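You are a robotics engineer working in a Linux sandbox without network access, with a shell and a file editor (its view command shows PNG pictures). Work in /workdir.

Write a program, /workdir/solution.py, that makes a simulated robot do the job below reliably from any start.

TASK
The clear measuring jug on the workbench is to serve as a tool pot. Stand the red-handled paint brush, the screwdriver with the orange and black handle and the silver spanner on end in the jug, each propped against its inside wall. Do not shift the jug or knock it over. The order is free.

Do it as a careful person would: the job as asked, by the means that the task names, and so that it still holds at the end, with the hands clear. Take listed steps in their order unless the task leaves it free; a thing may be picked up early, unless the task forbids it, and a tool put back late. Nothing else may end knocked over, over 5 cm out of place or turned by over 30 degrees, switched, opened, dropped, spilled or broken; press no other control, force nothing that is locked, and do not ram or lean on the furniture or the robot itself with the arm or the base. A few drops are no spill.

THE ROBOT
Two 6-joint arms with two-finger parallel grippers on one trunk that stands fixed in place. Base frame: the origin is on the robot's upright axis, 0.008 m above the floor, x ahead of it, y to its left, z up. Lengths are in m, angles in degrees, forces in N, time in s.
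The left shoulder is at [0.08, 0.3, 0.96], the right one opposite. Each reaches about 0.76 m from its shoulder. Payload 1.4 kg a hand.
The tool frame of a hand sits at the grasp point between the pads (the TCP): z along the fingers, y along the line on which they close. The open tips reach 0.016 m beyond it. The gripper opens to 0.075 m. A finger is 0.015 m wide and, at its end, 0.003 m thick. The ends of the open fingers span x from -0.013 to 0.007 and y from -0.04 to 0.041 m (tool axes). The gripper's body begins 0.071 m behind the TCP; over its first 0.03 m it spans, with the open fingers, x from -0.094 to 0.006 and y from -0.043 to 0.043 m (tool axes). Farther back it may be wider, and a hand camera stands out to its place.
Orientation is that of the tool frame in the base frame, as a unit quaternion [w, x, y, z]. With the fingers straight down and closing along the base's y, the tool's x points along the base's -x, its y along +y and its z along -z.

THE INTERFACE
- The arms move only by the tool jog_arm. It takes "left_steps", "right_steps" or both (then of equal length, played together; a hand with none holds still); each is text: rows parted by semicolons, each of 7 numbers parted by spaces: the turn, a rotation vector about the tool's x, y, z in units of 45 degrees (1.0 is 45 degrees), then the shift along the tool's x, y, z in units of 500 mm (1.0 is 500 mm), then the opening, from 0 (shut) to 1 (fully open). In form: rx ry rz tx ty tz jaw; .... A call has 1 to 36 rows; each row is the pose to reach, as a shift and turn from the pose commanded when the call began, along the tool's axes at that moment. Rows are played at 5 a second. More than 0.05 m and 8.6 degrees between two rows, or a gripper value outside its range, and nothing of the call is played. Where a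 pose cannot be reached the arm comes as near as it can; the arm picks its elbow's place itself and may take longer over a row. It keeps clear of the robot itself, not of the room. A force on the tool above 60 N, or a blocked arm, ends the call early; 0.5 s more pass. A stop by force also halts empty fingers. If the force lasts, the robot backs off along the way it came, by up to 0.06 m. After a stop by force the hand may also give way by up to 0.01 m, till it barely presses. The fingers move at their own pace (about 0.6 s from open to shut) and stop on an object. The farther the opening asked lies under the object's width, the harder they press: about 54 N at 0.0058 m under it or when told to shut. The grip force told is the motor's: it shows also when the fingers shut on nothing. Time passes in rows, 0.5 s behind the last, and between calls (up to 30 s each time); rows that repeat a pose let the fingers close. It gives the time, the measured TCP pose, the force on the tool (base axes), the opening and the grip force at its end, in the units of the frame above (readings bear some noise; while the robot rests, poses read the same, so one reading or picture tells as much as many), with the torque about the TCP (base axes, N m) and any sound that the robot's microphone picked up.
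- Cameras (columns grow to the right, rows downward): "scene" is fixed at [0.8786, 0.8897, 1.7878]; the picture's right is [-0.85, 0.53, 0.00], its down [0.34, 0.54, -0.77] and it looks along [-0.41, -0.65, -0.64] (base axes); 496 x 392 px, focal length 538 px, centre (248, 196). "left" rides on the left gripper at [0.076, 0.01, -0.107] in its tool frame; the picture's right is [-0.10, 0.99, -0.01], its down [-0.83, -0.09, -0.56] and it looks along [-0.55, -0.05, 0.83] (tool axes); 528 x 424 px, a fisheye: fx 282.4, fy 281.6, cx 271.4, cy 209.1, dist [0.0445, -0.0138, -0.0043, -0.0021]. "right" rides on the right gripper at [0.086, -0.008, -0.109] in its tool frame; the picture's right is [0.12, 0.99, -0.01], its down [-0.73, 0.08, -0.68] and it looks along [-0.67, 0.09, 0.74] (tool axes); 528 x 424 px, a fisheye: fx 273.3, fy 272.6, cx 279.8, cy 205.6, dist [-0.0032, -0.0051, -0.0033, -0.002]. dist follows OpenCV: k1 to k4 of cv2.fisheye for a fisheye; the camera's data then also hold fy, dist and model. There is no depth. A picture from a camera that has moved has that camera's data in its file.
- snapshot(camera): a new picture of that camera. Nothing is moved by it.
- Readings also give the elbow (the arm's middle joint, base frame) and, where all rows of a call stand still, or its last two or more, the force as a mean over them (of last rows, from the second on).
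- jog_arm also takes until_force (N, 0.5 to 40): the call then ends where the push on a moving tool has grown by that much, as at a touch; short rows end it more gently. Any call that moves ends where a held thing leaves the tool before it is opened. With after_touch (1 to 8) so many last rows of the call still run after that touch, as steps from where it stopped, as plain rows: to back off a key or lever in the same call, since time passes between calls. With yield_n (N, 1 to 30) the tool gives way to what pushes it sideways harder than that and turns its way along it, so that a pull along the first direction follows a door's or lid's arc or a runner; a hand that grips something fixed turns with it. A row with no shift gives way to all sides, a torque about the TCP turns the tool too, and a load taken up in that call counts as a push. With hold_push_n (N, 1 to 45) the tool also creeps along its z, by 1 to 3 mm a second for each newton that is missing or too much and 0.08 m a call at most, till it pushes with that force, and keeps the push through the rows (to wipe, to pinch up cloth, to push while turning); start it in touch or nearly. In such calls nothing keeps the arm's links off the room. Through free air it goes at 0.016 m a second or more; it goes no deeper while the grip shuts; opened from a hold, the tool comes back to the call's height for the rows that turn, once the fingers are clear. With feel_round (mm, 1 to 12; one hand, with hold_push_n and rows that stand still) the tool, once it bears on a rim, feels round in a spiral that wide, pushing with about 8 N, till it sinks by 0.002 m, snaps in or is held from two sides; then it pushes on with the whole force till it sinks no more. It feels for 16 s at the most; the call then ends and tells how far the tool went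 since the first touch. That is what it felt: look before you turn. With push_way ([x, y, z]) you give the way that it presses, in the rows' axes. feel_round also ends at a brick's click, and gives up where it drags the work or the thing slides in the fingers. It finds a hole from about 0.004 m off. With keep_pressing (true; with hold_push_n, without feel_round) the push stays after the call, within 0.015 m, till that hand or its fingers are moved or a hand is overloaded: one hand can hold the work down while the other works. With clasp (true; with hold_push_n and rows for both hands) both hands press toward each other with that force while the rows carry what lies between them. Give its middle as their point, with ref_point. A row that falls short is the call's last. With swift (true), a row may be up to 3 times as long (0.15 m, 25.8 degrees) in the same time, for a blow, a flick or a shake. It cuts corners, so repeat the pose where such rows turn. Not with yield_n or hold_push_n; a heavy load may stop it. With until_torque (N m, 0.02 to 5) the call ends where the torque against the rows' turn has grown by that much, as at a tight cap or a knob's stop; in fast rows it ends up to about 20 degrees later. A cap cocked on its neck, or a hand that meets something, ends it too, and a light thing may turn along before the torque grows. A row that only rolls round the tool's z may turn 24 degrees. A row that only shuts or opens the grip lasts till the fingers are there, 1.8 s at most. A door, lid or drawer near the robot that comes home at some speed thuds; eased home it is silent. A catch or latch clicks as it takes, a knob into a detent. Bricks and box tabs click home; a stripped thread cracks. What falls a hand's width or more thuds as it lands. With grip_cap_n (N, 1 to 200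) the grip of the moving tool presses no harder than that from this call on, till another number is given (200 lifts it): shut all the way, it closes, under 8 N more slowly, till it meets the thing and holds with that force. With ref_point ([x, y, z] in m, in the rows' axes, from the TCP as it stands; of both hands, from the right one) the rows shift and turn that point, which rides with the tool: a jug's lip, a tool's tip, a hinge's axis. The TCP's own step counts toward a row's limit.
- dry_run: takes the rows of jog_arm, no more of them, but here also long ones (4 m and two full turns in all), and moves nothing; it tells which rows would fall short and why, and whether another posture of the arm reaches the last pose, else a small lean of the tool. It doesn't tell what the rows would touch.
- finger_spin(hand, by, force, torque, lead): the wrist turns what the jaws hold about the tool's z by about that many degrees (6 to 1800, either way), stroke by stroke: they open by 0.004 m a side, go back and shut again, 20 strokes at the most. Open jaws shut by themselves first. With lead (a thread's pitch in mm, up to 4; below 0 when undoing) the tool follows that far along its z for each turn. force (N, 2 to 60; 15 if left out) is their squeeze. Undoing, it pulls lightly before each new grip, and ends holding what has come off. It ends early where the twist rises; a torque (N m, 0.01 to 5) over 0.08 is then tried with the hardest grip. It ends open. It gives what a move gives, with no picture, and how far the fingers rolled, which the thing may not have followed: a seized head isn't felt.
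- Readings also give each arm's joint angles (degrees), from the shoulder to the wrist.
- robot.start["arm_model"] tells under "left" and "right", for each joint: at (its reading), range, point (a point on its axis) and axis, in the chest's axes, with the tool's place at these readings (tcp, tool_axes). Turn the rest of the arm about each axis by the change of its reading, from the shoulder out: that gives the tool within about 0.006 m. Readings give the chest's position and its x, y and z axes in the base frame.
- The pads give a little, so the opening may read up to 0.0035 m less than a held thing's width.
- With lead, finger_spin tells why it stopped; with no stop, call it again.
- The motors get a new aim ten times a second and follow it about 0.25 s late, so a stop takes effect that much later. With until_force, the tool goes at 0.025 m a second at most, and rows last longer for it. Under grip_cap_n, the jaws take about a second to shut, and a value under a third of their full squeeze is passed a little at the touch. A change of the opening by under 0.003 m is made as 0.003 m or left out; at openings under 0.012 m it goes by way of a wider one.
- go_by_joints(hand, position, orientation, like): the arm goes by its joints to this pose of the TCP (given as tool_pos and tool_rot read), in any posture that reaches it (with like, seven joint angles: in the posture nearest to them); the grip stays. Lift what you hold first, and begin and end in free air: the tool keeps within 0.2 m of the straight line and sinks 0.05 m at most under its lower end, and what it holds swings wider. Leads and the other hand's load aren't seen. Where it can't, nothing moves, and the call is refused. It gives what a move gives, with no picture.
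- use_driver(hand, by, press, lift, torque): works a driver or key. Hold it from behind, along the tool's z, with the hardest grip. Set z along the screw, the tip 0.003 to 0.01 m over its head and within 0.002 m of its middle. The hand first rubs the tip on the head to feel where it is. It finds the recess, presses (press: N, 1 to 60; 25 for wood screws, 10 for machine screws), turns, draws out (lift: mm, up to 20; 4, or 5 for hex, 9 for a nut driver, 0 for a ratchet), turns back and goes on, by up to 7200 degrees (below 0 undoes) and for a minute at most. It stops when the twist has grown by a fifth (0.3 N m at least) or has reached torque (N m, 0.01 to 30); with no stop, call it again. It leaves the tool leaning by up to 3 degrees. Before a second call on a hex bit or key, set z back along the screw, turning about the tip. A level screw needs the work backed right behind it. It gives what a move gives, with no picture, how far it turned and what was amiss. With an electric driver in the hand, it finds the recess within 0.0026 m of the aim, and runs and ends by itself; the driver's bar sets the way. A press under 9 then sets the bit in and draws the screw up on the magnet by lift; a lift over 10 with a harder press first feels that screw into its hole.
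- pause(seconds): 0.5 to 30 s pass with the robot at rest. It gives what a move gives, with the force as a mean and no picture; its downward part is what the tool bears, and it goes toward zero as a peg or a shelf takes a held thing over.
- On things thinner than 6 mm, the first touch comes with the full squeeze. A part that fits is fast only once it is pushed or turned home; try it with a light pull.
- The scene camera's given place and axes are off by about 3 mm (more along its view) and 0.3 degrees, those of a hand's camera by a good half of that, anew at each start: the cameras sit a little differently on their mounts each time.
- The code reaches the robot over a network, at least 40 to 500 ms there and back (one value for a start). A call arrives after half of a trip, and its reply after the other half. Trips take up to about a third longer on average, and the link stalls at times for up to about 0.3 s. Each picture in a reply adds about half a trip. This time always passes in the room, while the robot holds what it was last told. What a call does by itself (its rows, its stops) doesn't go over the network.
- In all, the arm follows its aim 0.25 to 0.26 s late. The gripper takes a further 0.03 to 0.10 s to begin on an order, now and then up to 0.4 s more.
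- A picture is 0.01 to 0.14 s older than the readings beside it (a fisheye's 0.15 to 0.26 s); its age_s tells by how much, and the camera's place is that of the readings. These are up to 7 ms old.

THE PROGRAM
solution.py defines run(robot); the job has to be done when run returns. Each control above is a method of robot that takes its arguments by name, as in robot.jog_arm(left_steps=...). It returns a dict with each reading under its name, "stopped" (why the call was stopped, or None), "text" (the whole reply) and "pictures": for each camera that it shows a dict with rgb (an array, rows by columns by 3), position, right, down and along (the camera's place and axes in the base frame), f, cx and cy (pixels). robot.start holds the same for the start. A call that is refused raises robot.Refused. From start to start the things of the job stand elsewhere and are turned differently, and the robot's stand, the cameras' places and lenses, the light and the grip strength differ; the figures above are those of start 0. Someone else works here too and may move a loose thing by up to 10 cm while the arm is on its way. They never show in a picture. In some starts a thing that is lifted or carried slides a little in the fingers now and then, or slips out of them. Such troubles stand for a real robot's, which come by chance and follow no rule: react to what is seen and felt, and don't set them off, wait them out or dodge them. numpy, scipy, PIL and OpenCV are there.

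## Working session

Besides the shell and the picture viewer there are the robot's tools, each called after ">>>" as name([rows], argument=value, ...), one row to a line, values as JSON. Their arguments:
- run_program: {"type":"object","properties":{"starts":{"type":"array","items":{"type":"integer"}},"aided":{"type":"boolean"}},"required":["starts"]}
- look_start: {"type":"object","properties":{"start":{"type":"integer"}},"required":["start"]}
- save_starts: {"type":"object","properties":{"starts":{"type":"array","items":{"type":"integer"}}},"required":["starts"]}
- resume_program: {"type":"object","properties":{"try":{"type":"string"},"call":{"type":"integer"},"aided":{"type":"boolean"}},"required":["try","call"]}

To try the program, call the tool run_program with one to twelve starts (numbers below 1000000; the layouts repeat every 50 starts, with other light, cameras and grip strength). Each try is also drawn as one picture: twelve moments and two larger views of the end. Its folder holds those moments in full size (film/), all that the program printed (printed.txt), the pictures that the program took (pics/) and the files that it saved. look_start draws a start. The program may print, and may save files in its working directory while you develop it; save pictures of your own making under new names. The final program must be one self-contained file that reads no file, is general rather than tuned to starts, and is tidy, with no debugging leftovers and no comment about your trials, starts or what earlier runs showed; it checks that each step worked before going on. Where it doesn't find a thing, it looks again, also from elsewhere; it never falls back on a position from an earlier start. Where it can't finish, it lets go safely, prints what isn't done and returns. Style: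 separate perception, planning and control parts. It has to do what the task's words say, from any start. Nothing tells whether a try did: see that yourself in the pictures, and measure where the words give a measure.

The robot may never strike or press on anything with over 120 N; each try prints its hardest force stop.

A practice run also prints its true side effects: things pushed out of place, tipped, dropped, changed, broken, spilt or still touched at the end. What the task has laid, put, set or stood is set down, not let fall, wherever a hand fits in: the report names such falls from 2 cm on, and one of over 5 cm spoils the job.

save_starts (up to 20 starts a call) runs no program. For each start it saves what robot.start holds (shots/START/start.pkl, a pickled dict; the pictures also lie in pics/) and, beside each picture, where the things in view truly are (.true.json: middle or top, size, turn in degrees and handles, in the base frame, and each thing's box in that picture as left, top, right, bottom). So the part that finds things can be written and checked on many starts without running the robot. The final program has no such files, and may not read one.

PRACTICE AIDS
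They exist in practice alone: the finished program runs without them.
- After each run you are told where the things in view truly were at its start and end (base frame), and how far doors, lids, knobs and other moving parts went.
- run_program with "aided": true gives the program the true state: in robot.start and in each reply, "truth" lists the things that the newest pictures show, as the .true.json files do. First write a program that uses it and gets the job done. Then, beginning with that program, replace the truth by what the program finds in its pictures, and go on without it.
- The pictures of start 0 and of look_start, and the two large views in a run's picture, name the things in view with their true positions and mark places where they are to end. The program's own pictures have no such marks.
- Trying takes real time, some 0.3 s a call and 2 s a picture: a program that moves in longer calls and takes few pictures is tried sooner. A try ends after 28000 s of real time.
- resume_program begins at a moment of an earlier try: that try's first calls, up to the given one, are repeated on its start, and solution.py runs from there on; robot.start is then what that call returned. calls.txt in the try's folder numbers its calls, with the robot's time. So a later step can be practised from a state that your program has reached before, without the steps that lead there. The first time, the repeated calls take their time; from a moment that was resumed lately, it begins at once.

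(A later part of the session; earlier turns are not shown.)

View /workdir/pics/a.png

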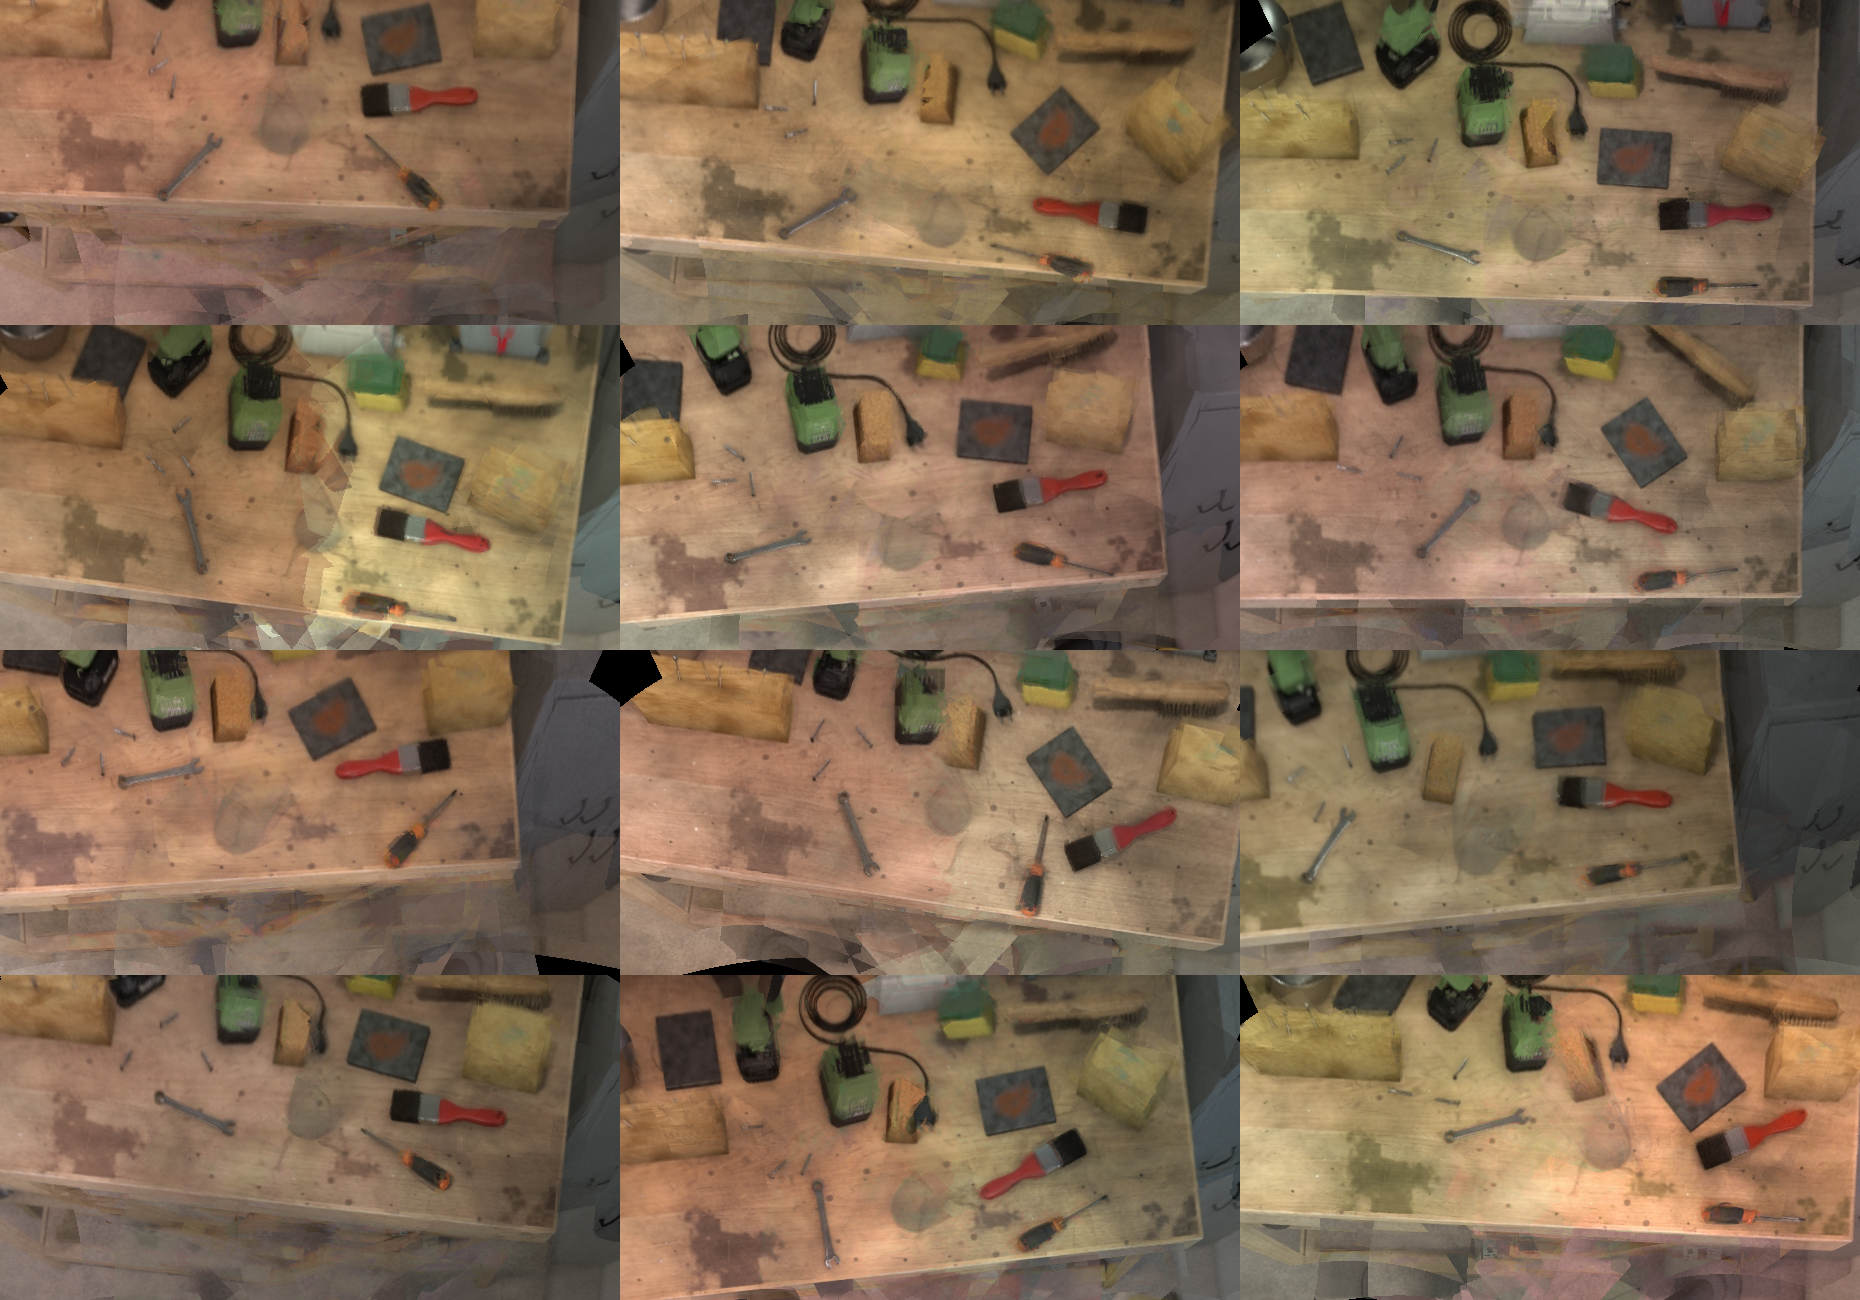

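```bash
cd /workdir && ls && cat parts/10_geometry.py parts/20_models.py
```

```text
ba.py
ba2.py
dev.py
devwrap.py
dump.py
explore1.py
explore2.py
explore3.py
meas.py
meas2.py
mont.py
off.py
parts
pics
runs
shots
solution.py
start0
t_cal.py
from functools import cached_property

import cv2
import numpy as np
from scipy import ndimage
from scipy.optimize import least_squares, minimize
from scipy.spatial.transform import Rotation

HANDS = ("left", "right")
UP = np.array([0.0, 0.0, 1.0])


# =============================================================================
# Geometry
# =============================================================================

def unit(v):
    v = np.asarray(v, float)
    return v / np.maximum(np.linalg.norm(v, axis=-1, keepdims=True), 1e-12)


def turn(rotvec):
    """Rotation matrix of a rotation vector given in degrees."""
    return cv2.Rodrigues(np.radians(np.asarray(rotvec, float)))[0]


def rotvec_of(matrix):
    return Rotation.from_matrix(matrix).as_rotvec(degrees=True)


def level(azimuth):
    """Level unit vector(s) at an azimuth in degrees."""
    a = np.radians(azimuth)
    return np.stack([np.cos(a), np.sin(a), np.zeros_like(a)], -1)


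def azimuth_of(v):
    return float(np.degrees(np.arctan2(v[1], v[0])))


def wrap(angle):
    return (angle + 180.0) % 360.0 - 180.0


def hand_axes(azimuth, tilt):
    """Tool axes with the fingers tilted from straight down toward an azimuth, camera underneath."""
    return turn([0, 0, azimuth]) @ turn([0, -tilt, 0]) @ np.diag([-1.0, 1.0, -1.0])


class Pose:
    """A rigid transform: origin p and axes R (as columns)."""

    def __init__(self, p=(0.0, 0.0, 0.0), R=np.eye(3)):
        self.p = np.array(p, float)
        self.R = np.array(R, float)

    def __matmul__(self, other):
        return Pose(self.p + self.R @ other.p, self.R @ other.R)

    def inverse(self):
        return Pose(-self.R.T @ self.p, self.R.T)

    def apply(self, points):
        return np.asarray(points) @ self.R.T + self.p

    def local(self, points):
        return (np.asarray(points) - self.p) @ self.R

    def shifted(self, by):
        return Pose(self.p + by, self.R)

    def nudged(self, x):
        """Turned by x[:3] degrees about its origin and shifted by x[3:6] millimetres."""
        return Pose(self.p + 0.001 * np.asarray(x[3:6]), turn(x[:3]) @ self.R)

    def toward(self, other, share):
        return Pose(self.p + share * (other.p - self.p), self.R @ turn(share * rotvec_of(self.R.T @ other.R)))

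    def gap(self, other):
        """Distance and angle to another pose."""
        return np.linalg.norm(other.p - self.p), np.linalg.norm(rotvec_of(self.R.T @ other.R))


class Kinematics:
    """One arm: a swivel, three parallel pitch joints, a side bend and a roll."""

    USED = [0, 1, 3, 4, 5, 6]
    NEUTRAL = np.array([0.0, 0.0, 90.0, 90.0, 90.0, 0.0])

    def __init__(self, model, chest):
        self.axes = unit(np.array(model["axis"])[self.USED] @ chest.R.T)
        self.points = chest.apply(np.array(model["point"])[self.USED])
        self.tool = chest @ Pose(model["tcp"], Rotation.from_matrix(np.transpose(model["tool_axes"])).as_matrix())
        self.at = np.array(model["at"])[self.USED]
        self.low, self.high = np.array(model["range"])[self.USED].T
        links = self.links(self.NEUTRAL)
        self.axes = np.array([link.R @ axis for link, axis in zip(links, self.axes)])
        self.points = np.array([link.apply(point) for link, point in zip(links, self.points)])
        self.tool, self.at = links[-1] @ self.tool, self.NEUTRAL
        self.wrist = np.array([*self.points[5, :2], self.points[4, 2]])
        self.shoulder = self.points[1]

    def links(self, q):
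        poses, pose = [], Pose()
        for axis, point, angle in zip(self.axes, self.points, q - self.at):
            R = turn(axis * angle)
            pose = pose @ Pose(point - R @ point, R)
            poses.append(pose)
        return poses

    def forward(self, q):
        return self.links(q)[-1] @ self.tool

    def inverse(self, pose):
        """Elbow-up joint angles for a tool pose, or None where it is too far away."""
        move = pose @ self.tool.inverse()
        wrist = move.apply(self.wrist) - self.points[0]
        swivel = azimuth_of(wrist)
        back = turn([0, 0, -swivel])
        M = back @ move.R
        pitch = np.degrees(np.arctan2(M[0, 2], M[2, 2]))
        bend = np.degrees(np.arcsin(np.clip(-M[1, 2], -1, 1)))
        roll = np.degrees(np.arctan2(M[1, 0], M[1, 1]))
        reach = self.points[0] + back @ wrist + turn([0, pitch, 0]) @ (self.points[3] - self.wrist) - self.shoulder
        upper, fore = self.points[2] - self.points[1], self.points[3] - self.points[2]
        (a, slope_a), (b, slope_b), (c, slope_c) = (
            (np.hypot(v[0], v[2]), np.degrees(np.arctan2(v[0], v[2]))) for v in (upper, fore, reach))
        if not abs(a - b) < c < a + b:
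            return None
        lift = slope_c - np.degrees(np.arccos((a * a + c * c - b * b) / (2 * a * c))) - slope_a
        fold = slope_c + np.degrees(np.arccos((b * b + c * c - a * a) / (2 * b * c))) - slope_b - lift
        signs = np.sign([self.axes[0, 2], *self.axes[1:4, 1], self.axes[4, 0], self.axes[5, 2]])
        return self.NEUTRAL + signs * [swivel, lift, fold, pitch - lift - fold, bend, roll]

    def slack(self, pose):
        """Degrees to the nearest joint limit or to a stretched elbow; below zero where out of reach."""
        q = self.inverse(pose)
        if q is None:
            return -90.0
        return float(min(np.min(q - self.low), np.min(self.high - q), q[2] - 22.0))


# =============================================================================
# Shapes of the hand, the tools and the jug
# =============================================================================

FULL_OPENING = 0.075
FINGER_SECTIONS = np.array([  # tool z, back edge in tool x, thickness
    [0.016, -0.006, 0.003], [0.0, -0.020, 0.004], [-0.020, -0.040, 0.009],
    [-0.040, -0.066, 0.019], [-0.052, -0.094, 0.024], [-0.072, -0.094, 0.024]])
FINGER_FRONT = 0.007
```

```bash
cd /workdir && cat parts/30_view.py explore3.py devwrap.py off.py t_cal.py mont.py
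```

```text
# =============================================================================
# Perception: cameras and their calibration
# =============================================================================

class Calibration:
    """Joint offsets, sag and camera mount of one arm: the step from motor readings to true poses."""

    SPREAD = np.array([1.0, 1.0, 1.0, 2.0, 2.0, 2.5, 0.15, 0.15, 0.15, 1.2, 1.2, 1.2, 0.6])
    SAG = 1.9  # degrees that a joint gives for each metre of the gripper's lever

    def __init__(self, kinematics, mount):
        self.kinematics = kinematics
        self.given_mount = mount
        self.values = np.zeros(len(self.SPREAD))

    @property
    def mount(self):
        return self.given_mount.nudged(self.values[6:12])

    def _offsets(self, q):
        k = self.kinematics
        links = k.links(q)
        mass = links[-1].apply(k.wrist - 0.05 * UP)
        arms = np.array([mass - link.apply(point) for link, point in zip(links, k.points)])
        axes = np.array([link.R @ axis for link, axis in zip(links, k.axes)])
        return self.values[:6] + (self.SAG + self.values[12]) * (arms[:, 0] * axes[:, 1] - arms[:, 1] * axes[:, 0])

    def true_pose(self, reading):
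        q = self.kinematics.inverse(reading)
        return reading if q is None else self.kinematics.forward(q + self._offsets(q))

    def reading_for(self, pose):
        q = self.kinematics.inverse(pose)
        return pose if q is None else self.kinematics.forward(q - self._offsets(q))


def camera_pose(picture):
    axes = np.transpose([picture["right"], picture["down"], picture["along"]])
    return Pose(picture["position"], Rotation.from_matrix(axes).as_matrix())


class View:
    """One picture with its lens and pose. Colours are log brightness, log red/green and log green/blue."""

    def __init__(self, picture, calibration=None, opening=FULL_OPENING):
        self.rgb = np.ascontiguousarray(picture["rgb"], np.uint8)
        self.focal = np.array([picture["f"], picture.get("fy", picture["f"])])
        self.centre = np.array([picture["cx"], picture["cy"]]) - 0.5
        self.bend = np.r_[picture["dist"][::-1], 1.0] if picture.get("model") == "fisheye" else None
        self.pose = self.given_pose = camera_pose(picture)
        self.calibration = calibration
        log = np.log(cv2.GaussianBlur(self.rgb.astype(np.float32), (0, 0), 0.7) + 8.0)
        self.colour = np.dstack([log.mean(2), log[..., 0] - log[..., 1], log[..., 1] - log[..., 2]])
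        self.free = np.ones(self.rgb.shape[:2], np.float32)
        if calibration:
            self.relocate()
            self._mask_own_hand(opening)

    def relocate(self):
        """Take over the arm's present calibration."""
        self.tool = self.calibration.true_pose(self.given_pose @ self.calibration.given_mount.inverse())
        self.pose = self.tool @ self.calibration.mount

    def _mask_own_hand(self, opening):
        rows, cols = np.indices(self.free.shape)
        rim = np.hypot(cols - self.centre[0], rows - self.centre[1]) > 0.85 * self.focal[0]
        hidden = cv2.morphologyEx((rim & (self.rgb.max(2) < 12)).astype(np.uint8), cv2.MORPH_OPEN, np.ones((7, 7)))
        solids = [[(x, y, z) for x in (-0.094, FINGER_FRONT) for y in (-0.045, 0.0, 0.045) for z in (-0.064, -0.14)]]
        for side in (-1, 1):
            for pair in zip(FINGER_SECTIONS, FINGER_SECTIONS[1:]):
                solids.append([(x, side * (opening / 2 + y), z) for z, back, thick in pair
                               for x in (back, FINGER_FRONT) for y in (0.0, thick)])
        for solid in solids:
            cv2.fillConvexPoly(hidden, cv2.convexHull(self.project(self.tool.apply(solid)).astype(np.int32)), 1)
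        self.free[cv2.dilate(hidden, cv2.getStructuringElement(cv2.MORPH_ELLIPSE, (17, 17))) > 0] = 0.0

    def project(self, points):
        x, y, z = np.moveaxis(self.pose.local(points), -1, 0)
        if self.bend is None:
            scale = 1.0 / np.maximum(z, 1e-3)
        else:
            radius = np.hypot(x, y) + 1e-9
            angle = np.minimum(np.arctan2(radius, z), 1.4)
            scale = np.where(angle < 1.25, angle * np.polyval(self.bend, angle * angle), 2.0) / radius
        return np.stack([x * scale, y * scale], -1) * self.focal + self.centre

    def rays(self, pixels):
        """Unit rays in the camera's axes."""
        xy = (np.asarray(pixels, float) - self.centre) / self.focal
        radius = np.linalg.norm(xy, axis=-1, keepdims=True) + 1e-9
        if self.bend is None:
            angle = np.arctan(radius)
        else:
            table = np.linspace(0.0, 1.25, 500)
            angle = np.interp(radius, table * np.polyval(self.bend, table * table), table)
        return np.concatenate([xy * np.sin(angle) / radius, np.cos(angle)], -1)

    def sample(self, image, points):
        """An image's values where points of the room show, and whether they are in free view."""
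        shape = np.shape(points)[:-1]
        pixels = self.project(points).reshape(-1, 2).astype(np.float32)
        count = len(pixels)
        pixels = np.resize(pixels, (-(-count // 256), 256, 2))
        values, seen = (cv2.remap(layer, pixels, None, cv2.INTER_LINEAR) for layer in (image, self.free))
        values = values.reshape(-1, *image.shape[2:])[:count].reshape(shape + image.shape[2:])
        return values, seen.ravel()[:count].reshape(shape) > 0.99

    @cached_property
    def features(self):
        grey = cv2.cvtColor(self.rgb, cv2.COLOR_RGB2GRAY)
        mask = cv2.erode(self.free.astype(np.uint8), np.ones((9, 9)))
        points, marks = cv2.SIFT_create(1500, contrastThreshold=0.01).detectAndCompute(grey, mask)
        if marks is None:
            return np.zeros((0, 3)), np.zeros((0, 128))
        return self.rays(np.array([point.pt for point in points]) - 0.25), unit(np.sqrt(marks)).astype(np.float32)


def match_views(first, second):
    """Pairs of rays that show the same spot in two views."""
    (rays_a, marks_a), (rays_b, marks_b) = first.features, second.features
    none = np.zeros((0, 3)), np.zeros((0, 3))
    if min(len(rays_a), len(rays_b)) < 12 or np.linalg.norm(first.pose.p - second.pose.p) < 0.03:
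        return none
    distance = np.sqrt(np.maximum(2.0 - 2.0 * marks_a @ marks_b.T, 0.0))
    nearest, runner_up = np.partition(distance, 1, axis=1)[:, :2].T
    partner = distance.argmin(1)
    good = (nearest < 0.8 * runner_up) & (distance.argmin(0)[partner] == np.arange(len(partner)))
    a, b = rays_a[good], rays_b[partner[good]]
    if len(a) < 12:
        return none
    fits = cv2.findEssentialMat(a[:, :2] / a[:, 2:], b[:, :2] / b[:, 2:], np.eye(3), cv2.RANSAC, 0.999, 0.007)[1]
    if fits is None or np.count_nonzero(fits) < 12:
        return none
    return a[fits.ravel() > 0], b[fits.ravel() > 0]


def calibrate(views, calibrations):
    """Fit the arms' calibrations so that the views agree and the bench top is level. Gives the top's height."""
    pairs = [(i, j, *match_views(views[i], views[j])) for i in range(len(views)) for j in range(i)]
    first, second = (np.concatenate([np.full(len(pair[2]), pair[k]) for pair in pairs]) for k in (0, 1))
    rays_a, rays_b = (np.concatenate([pair[k] for pair in pairs]) for k in (2, 3))
    if len(first) < 100:
        return None
    spread = np.concatenate([calibration.SPREAD for calibration in calibrations])
    pixel = 1.0 / views[0].focal[0]

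    def triangulate(x):
        """Miss of each ray pair in pixels, its meeting point, and pixels per metre of that point's height."""
        for calibration, values in zip(calibrations, x[:-1].reshape(len(calibrations), -1)):
            calibration.values = values
        for view in views:
            view.relocate()
        R, p = np.array([view.pose.R for view in views]), np.array([view.pose.p for view in views])
        a, b = np.einsum("nij,nj->ni", R[first], rays_a), np.einsum("nij,nj->ni", R[second], rays_b)
        base, normal = p[second] - p[first], np.cross(a, b)
        off_a, off_b = np.cross(base, a), np.cross(base, b)
        miss = np.sum(off_a * b, 1) / np.sqrt(np.sum(off_a ** 2 + off_b ** 2, 1)) / pixel
        sine = np.linalg.norm(normal, axis=1) + 1e-6
        far_a, far_b = np.sum(off_b * normal, 1) / sine ** 2, np.sum(off_a * normal, 1) / sine ** 2
        point = (p[first] + far_a[:, None] * a + p[second] + far_b[:, None] * b) / 2
        gain = sine / (np.hypot(far_a * b[:, 2], far_b * a[:, 2]) + 0.02) / pixel
        return miss, point, gain

    def solve(x, flat, scales):
        def residuals(y):
            miss, point, gain = triangulate(y)
            return np.r_[miss, ((point[:, 2] - 0.001 * y[-1]) * gain)[flat]]

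        prior = np.r_[(2.0 / spread) ** 2, 1e-9]
        for scale in scales:
            r = residuals(x)
            J = np.transpose([(residuals(x + step) - r) / 1e-3 for step in 1e-3 * np.eye(len(x))])
            weight = 1.0 / (1.0 + (r / scale) ** 2) ** 2
            x = x - np.linalg.solve(J.T @ (J * weight[:, None]) + np.diag(prior), J.T @ (weight * r) + prior * x)
        return x

    x = solve(np.zeros(len(spread) + 1), [], (30, 15, 8, 4, 2, 1.5, 1.5))
    for band, scales in ((0.012, (6, 3, 2)), (0.006, (1.5, 1.2, 1.2))):
        miss, point, gain = triangulate(x)
        sharp = (np.abs(miss) < 2.0) & (gain > 100.0) & (point[:, 2] < min(view.tool.p[2] for view in views))
        heights = np.sort(point[sharp, 2])
        if len(heights) < 30:
            return None
        crowd = np.searchsorted(heights, heights + 0.003) - np.searchsorted(heights, heights - 0.003)
        x[-1] = 1000.0 * heights[crowd.argmax()]
        x = solve(x, sharp & (np.abs(point[:, 2] - 0.001 * x[-1]) < band), scales)
    triangulate(x)
    return 0.001 * x[-1]


def run(robot):
    st=robot.start
    chest=Pose(st['chest position'],np.transpose(st['chest axes']))
    K={h:Kinematics(st['arm_model'][h],chest) for h in HANDS}
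    S={'o':st}
    def read(h):
        o=S['o'];q=o[h+'_tool_rot']; return Pose(o[h+'_tool_pos'],Rotation.from_quat([*q[1:],q[0]]).as_matrix())
    def go(T,jaw,line=False):
        n=1
        while True:
            PP={}
            for h,pose in T.items():
                cur=read(h);k=K[h];q0,q1=k.inverse(cur),k.inverse(pose)
                PP[h]=[cur.toward(pose,i/n) if line else k.forward(q0+(q1-q0)*i/n) for i in range(n+1)]
            g=np.array([a.gap(b) for P in PP.values() for a,b in zip(P,P[1:])]).max(0)
            if g[0]<.04 and g[1]<8: break
            n+=1
        kw={}
        for h,P in PP.items():
            rows=[]
            for p in P[1:]+P[-1:]:
                d=P[0].inverse()@p; rows.append(' '.join('%.5f'%v for v in [*rotvec_of(d.R)/45,*d.p/.5,jaw]))
            kw[h+'_steps']=';'.join(rows)
        S['o']=o=robot.jog_arm(**kw)
        if o['stopped'] or [x for x in o if 'reach' in x]: print(o['stopped'],[o[x] for x in o if 'reach' in x])
    def P(h,sw,r,z,t,roll=0,daz=0):
        s=1 if h=='left' else -1
        return Pose([*(K[h].points[0]+r*level(-s*sw))[:2],z],hand_axes(-s*(sw+daz),t)@turn([0,0,s*roll]))
    go({h:Pose([*read(h).p[:2],max(.97,read(h).p[2])],read(h).R) for h in HANDS},1,True)
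    SV=[(0,.28,1.06,16,0,0),(12,.40,1.09,28,-85,0),(0,.46,1.06,30,0,0),(-8,.37,1.07,20,80,0),(8,.50,1.11,42,100,0),(12,.42,1.10,55,15,35),(25,.36,1.08,22,0,0)]
    for a in SV:
        go({h:P(h,*a) for h in HANDS},0.04)
        for h in HANDS: robot.snapshot(camera=h)
    robot.snapshot(camera='scene')


_run = run


def run(robot):
    import pickle, time, io, contextlib, traceback
    log = [("start", {}, robot.start)]

    class Recorder:
        start, Refused = robot.start, robot.Refused

        def __getattr__(self, name):
            def call(**kw):
                out = getattr(robot, name)(**kw)
                log.append((name, kw, out))
                return out
            return call
    notes = open("notes.txt", "w")
    np.set_printoptions(precision=4, suppress=True, linewidth=200)
    globals()["note"] = lambda *a: print("[%d]" % (len(log) - 1), *a, file=notes, flush=True)
    kept = []
    globals()["keep"] = lambda *a: kept.append((len(log) - 1, *a))
    t = time.process_time()
    try:
        _run(Recorder())
    finally:
        note("cpu", time.process_time() - t)
        pickle.dump(log, open("log.pkl", "wb"))
        pickle.dump(kept, open("kept.pkl", "wb"))
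# offline helpers: load recorded surveys (runs/006_start*) as calibrated views
import glob,pickle,os,sys,time,types
_m=types.ModuleType('sol');sys.modules['sol']=_m
_src=''.join(open(f).read() for f in sorted(glob.glob('/workdir/parts/*.py')));open('/tmp/sol.py','w').write(_src)
exec(compile(_src,'/tmp/sol.py','exec'),_m.__dict__)
_m.note=lambda *a:None;_m.keep=lambda *a:None
globals().update({k:v for k,v in _m.__dict__.items() if not k.startswith('__')});sol=_m
from mont import mont
np.set_printoptions(precision=3,suppress=True,linewidth=170)
SURVEYS=sorted(glob.glob('runs/006_*'),key=lambda r:int(r.split('start')[1]))
def cals(st):
    chest=Pose(st['chest position'],np.transpose(st['chest axes']));C={}
    for h in HANDS:
        k=Kinematics(st['arm_model'][h],chest);q=st[h+'_tool_rot']
        C[h]=Calibration(k,Pose(st[h+'_tool_pos'],Rotation.from_quat([*q[1:],q[0]]).as_matrix()).inverse()@camera_pose(st['pictures'][h]))
    return C
def survey(run,redo=False,n=14):
    L=pickle.load(open(run+'/log.pkl','rb'));st=L[0][2];C=cals(st);V=[];last=st;T={};S=None
    for i,(name,kw,o) in enumerate(L):
        for t in o.get('truth',[]): T.setdefault(t['name'],t)
        if name=='snapshot':
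            c=kw['camera']
            if c=='scene': S=View(o['pictures'][c])
            else: V.append(View(o['pictures'][c],C[c],last[c+'_grip_width']));V[-1].hand=c;V[-1].call=i
        elif 'time' in o: last=o
    if not T:
        from dump import truth
        s=int(run.split('start')[1])%50
        if s<40: T=truth(s)
    f=run+'/cal.pkl'
    if redo or not os.path.exists(f):
        z=calibrate(V[:n],list(C.values()));pickle.dump((z,[c.values for c in C.values()]),open(f,'wb'))
    z,vals=pickle.load(open(f,'rb'))
    for c,v in zip(C.values(),vals): c.values=v
    for v in V: v.relocate()
    return types.SimpleNamespace(V=V,C=C,z=z,T=T,S=S,L=L,run=run)
from off import *
ims=[]
for r in SURVEYS:
    t=time.time();s=survey(r,True)
    print(r,'dz %.1f'%(1000*(s.z-s.T['measuring jug']['foot_top_z'][0])),*[c.values.round(1) for c in s.C.values()],'%.1f'%(time.time()-t))
    X,Y=np.meshgrid(np.arange(.9,.25,-.002),np.arange(.62,-.62,-.002),indexing='ij');P=np.dstack([X,Y,X*0+s.z])
    A=[]
    for v in s.V:
        a,ok=v.sample(v.rgb.astype(np.float32),P);d=P-v.pose.p;ok&=np.linalg.norm(d,axis=2)<2.2*abs(d[...,2]);a[~ok]=np.nan;A.append(a)
    ims.append(np.nan_to_num(np.nanmedian(A,0)).astype(np.uint8))
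mont(ims,'pics/a.png',3)
import sys
from PIL import Image, ImageDraw
def mont(fs,out,cols=3,scale=1.0):
    ims=[Image.open(f).convert('RGB') if isinstance(f,str) else Image.fromarray(f) for f in fs]
    w=int(max(i.width for i in ims)*scale);h=int(max(i.height for i in ims)*scale)
    W=Image.new('RGB',(w*cols,h*((len(ims)+cols-1)//cols)))
    for k,i in enumerate(ims):
        i=i.resize((int(i.width*scale),int(i.height*scale)),Image.LANCZOS)
        if isinstance(fs[k],str): ImageDraw.Draw(i).text((2,2),'/'.join(fs[k].split('/')[-3::2]),fill=(255,255,0))
        W.paste(i,(w*(k%cols),h*(k//cols)))
    W.save(out)
if __name__=='__main__':
    mont(sys.argv[4:],sys.argv[1],int(sys.argv[2]),float(sys.argv[3]))
```

```bash
cd /workdir && ls start0/pics runs | head -40; cat dump.py; cat start0/pics/000_scene.json | head -30; ls shots/0 shots/0/pics; cat shots/0/pics/*scene.true.json | head -80
```

```text
runs:
003_start0
004_start0
004_start1
004_start3
005_start0
005_start1
005_start2
006_start13
006_start18
006_start21
006_start23
006_start26
006_start27
006_start3
006_start32
006_start36
006_start4
006_start7
006_start9

start0/pics:
000_left.json
000_left.png
000_right.json
000_right.png
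000_scene.json
000_scene.png
import pickle,json,glob,sys,os
import numpy as np
np.set_printoptions(precision=3,suppress=True)
def truth(s):
    T={}
    for c in ['left','right','scene']:
        for t in json.load(open(f'shots/{s}/pics/000_{c}.true.json'))['things']:
            T[t['name']]=t
    return T
if __name__=='__main__':
  names=set()
  for s in sorted(map(int,os.listdir('shots'))):
    d=pickle.load(open(f'shots/{s}/start.pkl','rb'))
    T=truth(s); names|=set(T)
    print(s,d['pictures']['scene']['position'],d['pictures']['scene']['along'],d['pictures']['scene']['f'],d['left_tool_pos'],d['right_tool_pos'])
    for n in T:
        if any(k in n for k in['jug','brush','screwdriver','spanner']):
            t=T[n];print('   ',n,t['centre'],t.get('size'),t.get('yaw'),t.get('tilt'),t.get('foot_top_z'),t.get('handles'))
  print(names)
{"position": [0.8786, 0.8897, 1.7878], "right": [-0.8488, 0.5288, 0.0], "down": [0.3375, 0.5418, -0.7698], "along": [-0.407, -0.6533, -0.6383], "f": 538.5, "cx": 248.0, "cy": 196.0, "age_s": 0.043}shots/0:
pics
start.pkl

shots/0/pics:
000_left.json
000_left.png
000_left.true.json
000_right.json
000_right.png
000_right.true.json
000_scene.json
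000_scene.png
000_scene.true.json
{"time_s": 0.0, "things": [{"name": "paint brush", "centre": [0.533, -0.199, 0.86], "size": [0.22, 0.051, 0.017], "yaw": -105.0, "tilt": 0, "foot_top_z": [0.851, 0.868], "handles": [[0.55, -0.137, 0.859]], "box": [127, 172, 153, 228]}, {"name": "measuring jug", "centre": [0.491, 0.026, 0.924], "size": [0.173, 0.12, 0.145], "yaw": -90.0, "tilt": 0, "foot_top_z": [0.851, 0.996], "handles": [[0.492, -0.055, 0.931]], "box": [168, 186, 221, 264]}, {"name": "cross screwdriver", "centre": [0.434, -0.258, 0.867], "size": [0.204, 0.034, 0.031], "yaw": 83.0, "tilt": 0, "foot_top_z": [0.851, 0.882], "handles": [[0.427, -0.314, 0.866]], "box": [151, 151, 178, 197]}, {"name": "spanner", "centre": [0.47, 0.278, 0.855], "size": [0.174, 0.03, 0.009], "yaw": 68.0, "tilt": 1, "foot_top_z": [0.85, 0.861], "handles": [[0.471, 0.278, 0.855]], "box": [247, 285, 272, 346]}, {"name": "thick screw", "centre": [0.595, 0.274, 0.854], "size": [0.05, 0.01, 0.008], "yaw": -2.0, "tilt": 3, "foot_top_z": [0.849, 0.86], "box": [196, 328, 218, 341]}, {"name": "thick screw", "centre": [0.599, 0.322, 0.854], "size": [0.05, 0.01, 0.008], "yaw": 2.0, "tilt": 3, "foot_top_z": [0.849, 0.86], "box": [206, 345, 228, 360]}, {"name": "middle workbench drawer", "centre": [0.636, 0.307, 0.711], "handles": [[0.376, 0.296, 0.736]], "moves": "slides", "axis": [-1.0, -0.04, 0.0], "now": 0.0, "shut_open": [0.0, 0.515]}, {"name": "right started screw", "centre": [0.644, 0.498, 0.908], "moves": "slides", "axis": [0.0, 0.0, -1.0], "now": 0.0, "shut_open": [0.0, 0.022]}, {"name": "bench battery charger", "centre": [0.715, 0.191, 0.876], "size": [0.086, 0.131, 0.05], "yaw": -79.0, "tilt": 0, "foot_top_z": [0.851, 0.901], "box": [102, 300, 170, 346]}, {"name": "pine block", "centre": [0.642, -0.339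, 0.873], "size": [0.15, 0.09, 0.044], "yaw": -40.0, "tilt": 0, "foot_top_z": [0.851, 0.895], "box": [50, 163, 117, 200]}, {"name": "middle started screw", "centre": [0.64, 0.568, 0.908], "moves": "slides", "axis": [0.0, 0.0, -1.0], "now": 0.0, "shut_open": [0.0, 0.022]}, {"name": "sanding block", "centre": [0.683, 0.074, 0.866], "size": [0.11, 0.062, 0.03], "yaw": 3.0, "tilt": 0, "foot_top_z": [0.851, 0.881], "box": [100, 264, 157, 310]}, {"name": "driver chuck", "centre": [0.728, 0.332, 1.041], "moves": "turns", "axis": [-0.97, -0.22, 0.0], "pivot": [0.733, 0.333, 1.041], "now": 0.0, "shut_open": [0.0, 360.0], "box": [134, 307, 178, 343]}, {"name": "bench charger plug", "centre": [0.685, 0.01, 0.858], "size": [0.035, 0.014, 0.075], "yaw": -83.0, "tilt": 90, "foot_top_z": [0.851, 0.865], "box": [103, 261, 134, 280]}, {"name": "left started screw", "centre": [0.637, 0.638, 0.908], "moves": "slides", "axis": [0.0, 0.0, -1.0], "now": 0.0, "shut_open": [0.0, 0.022]}, {"name": "driver trigger", "centre": [0.794, 0.347, 0.997], "moves": "slides", "axis": [0.97, 0.22, 0.0], "now": -0.0, "shut_open": [0.0, 0.007], "box": [116, 368, 124, 376]}]}
```

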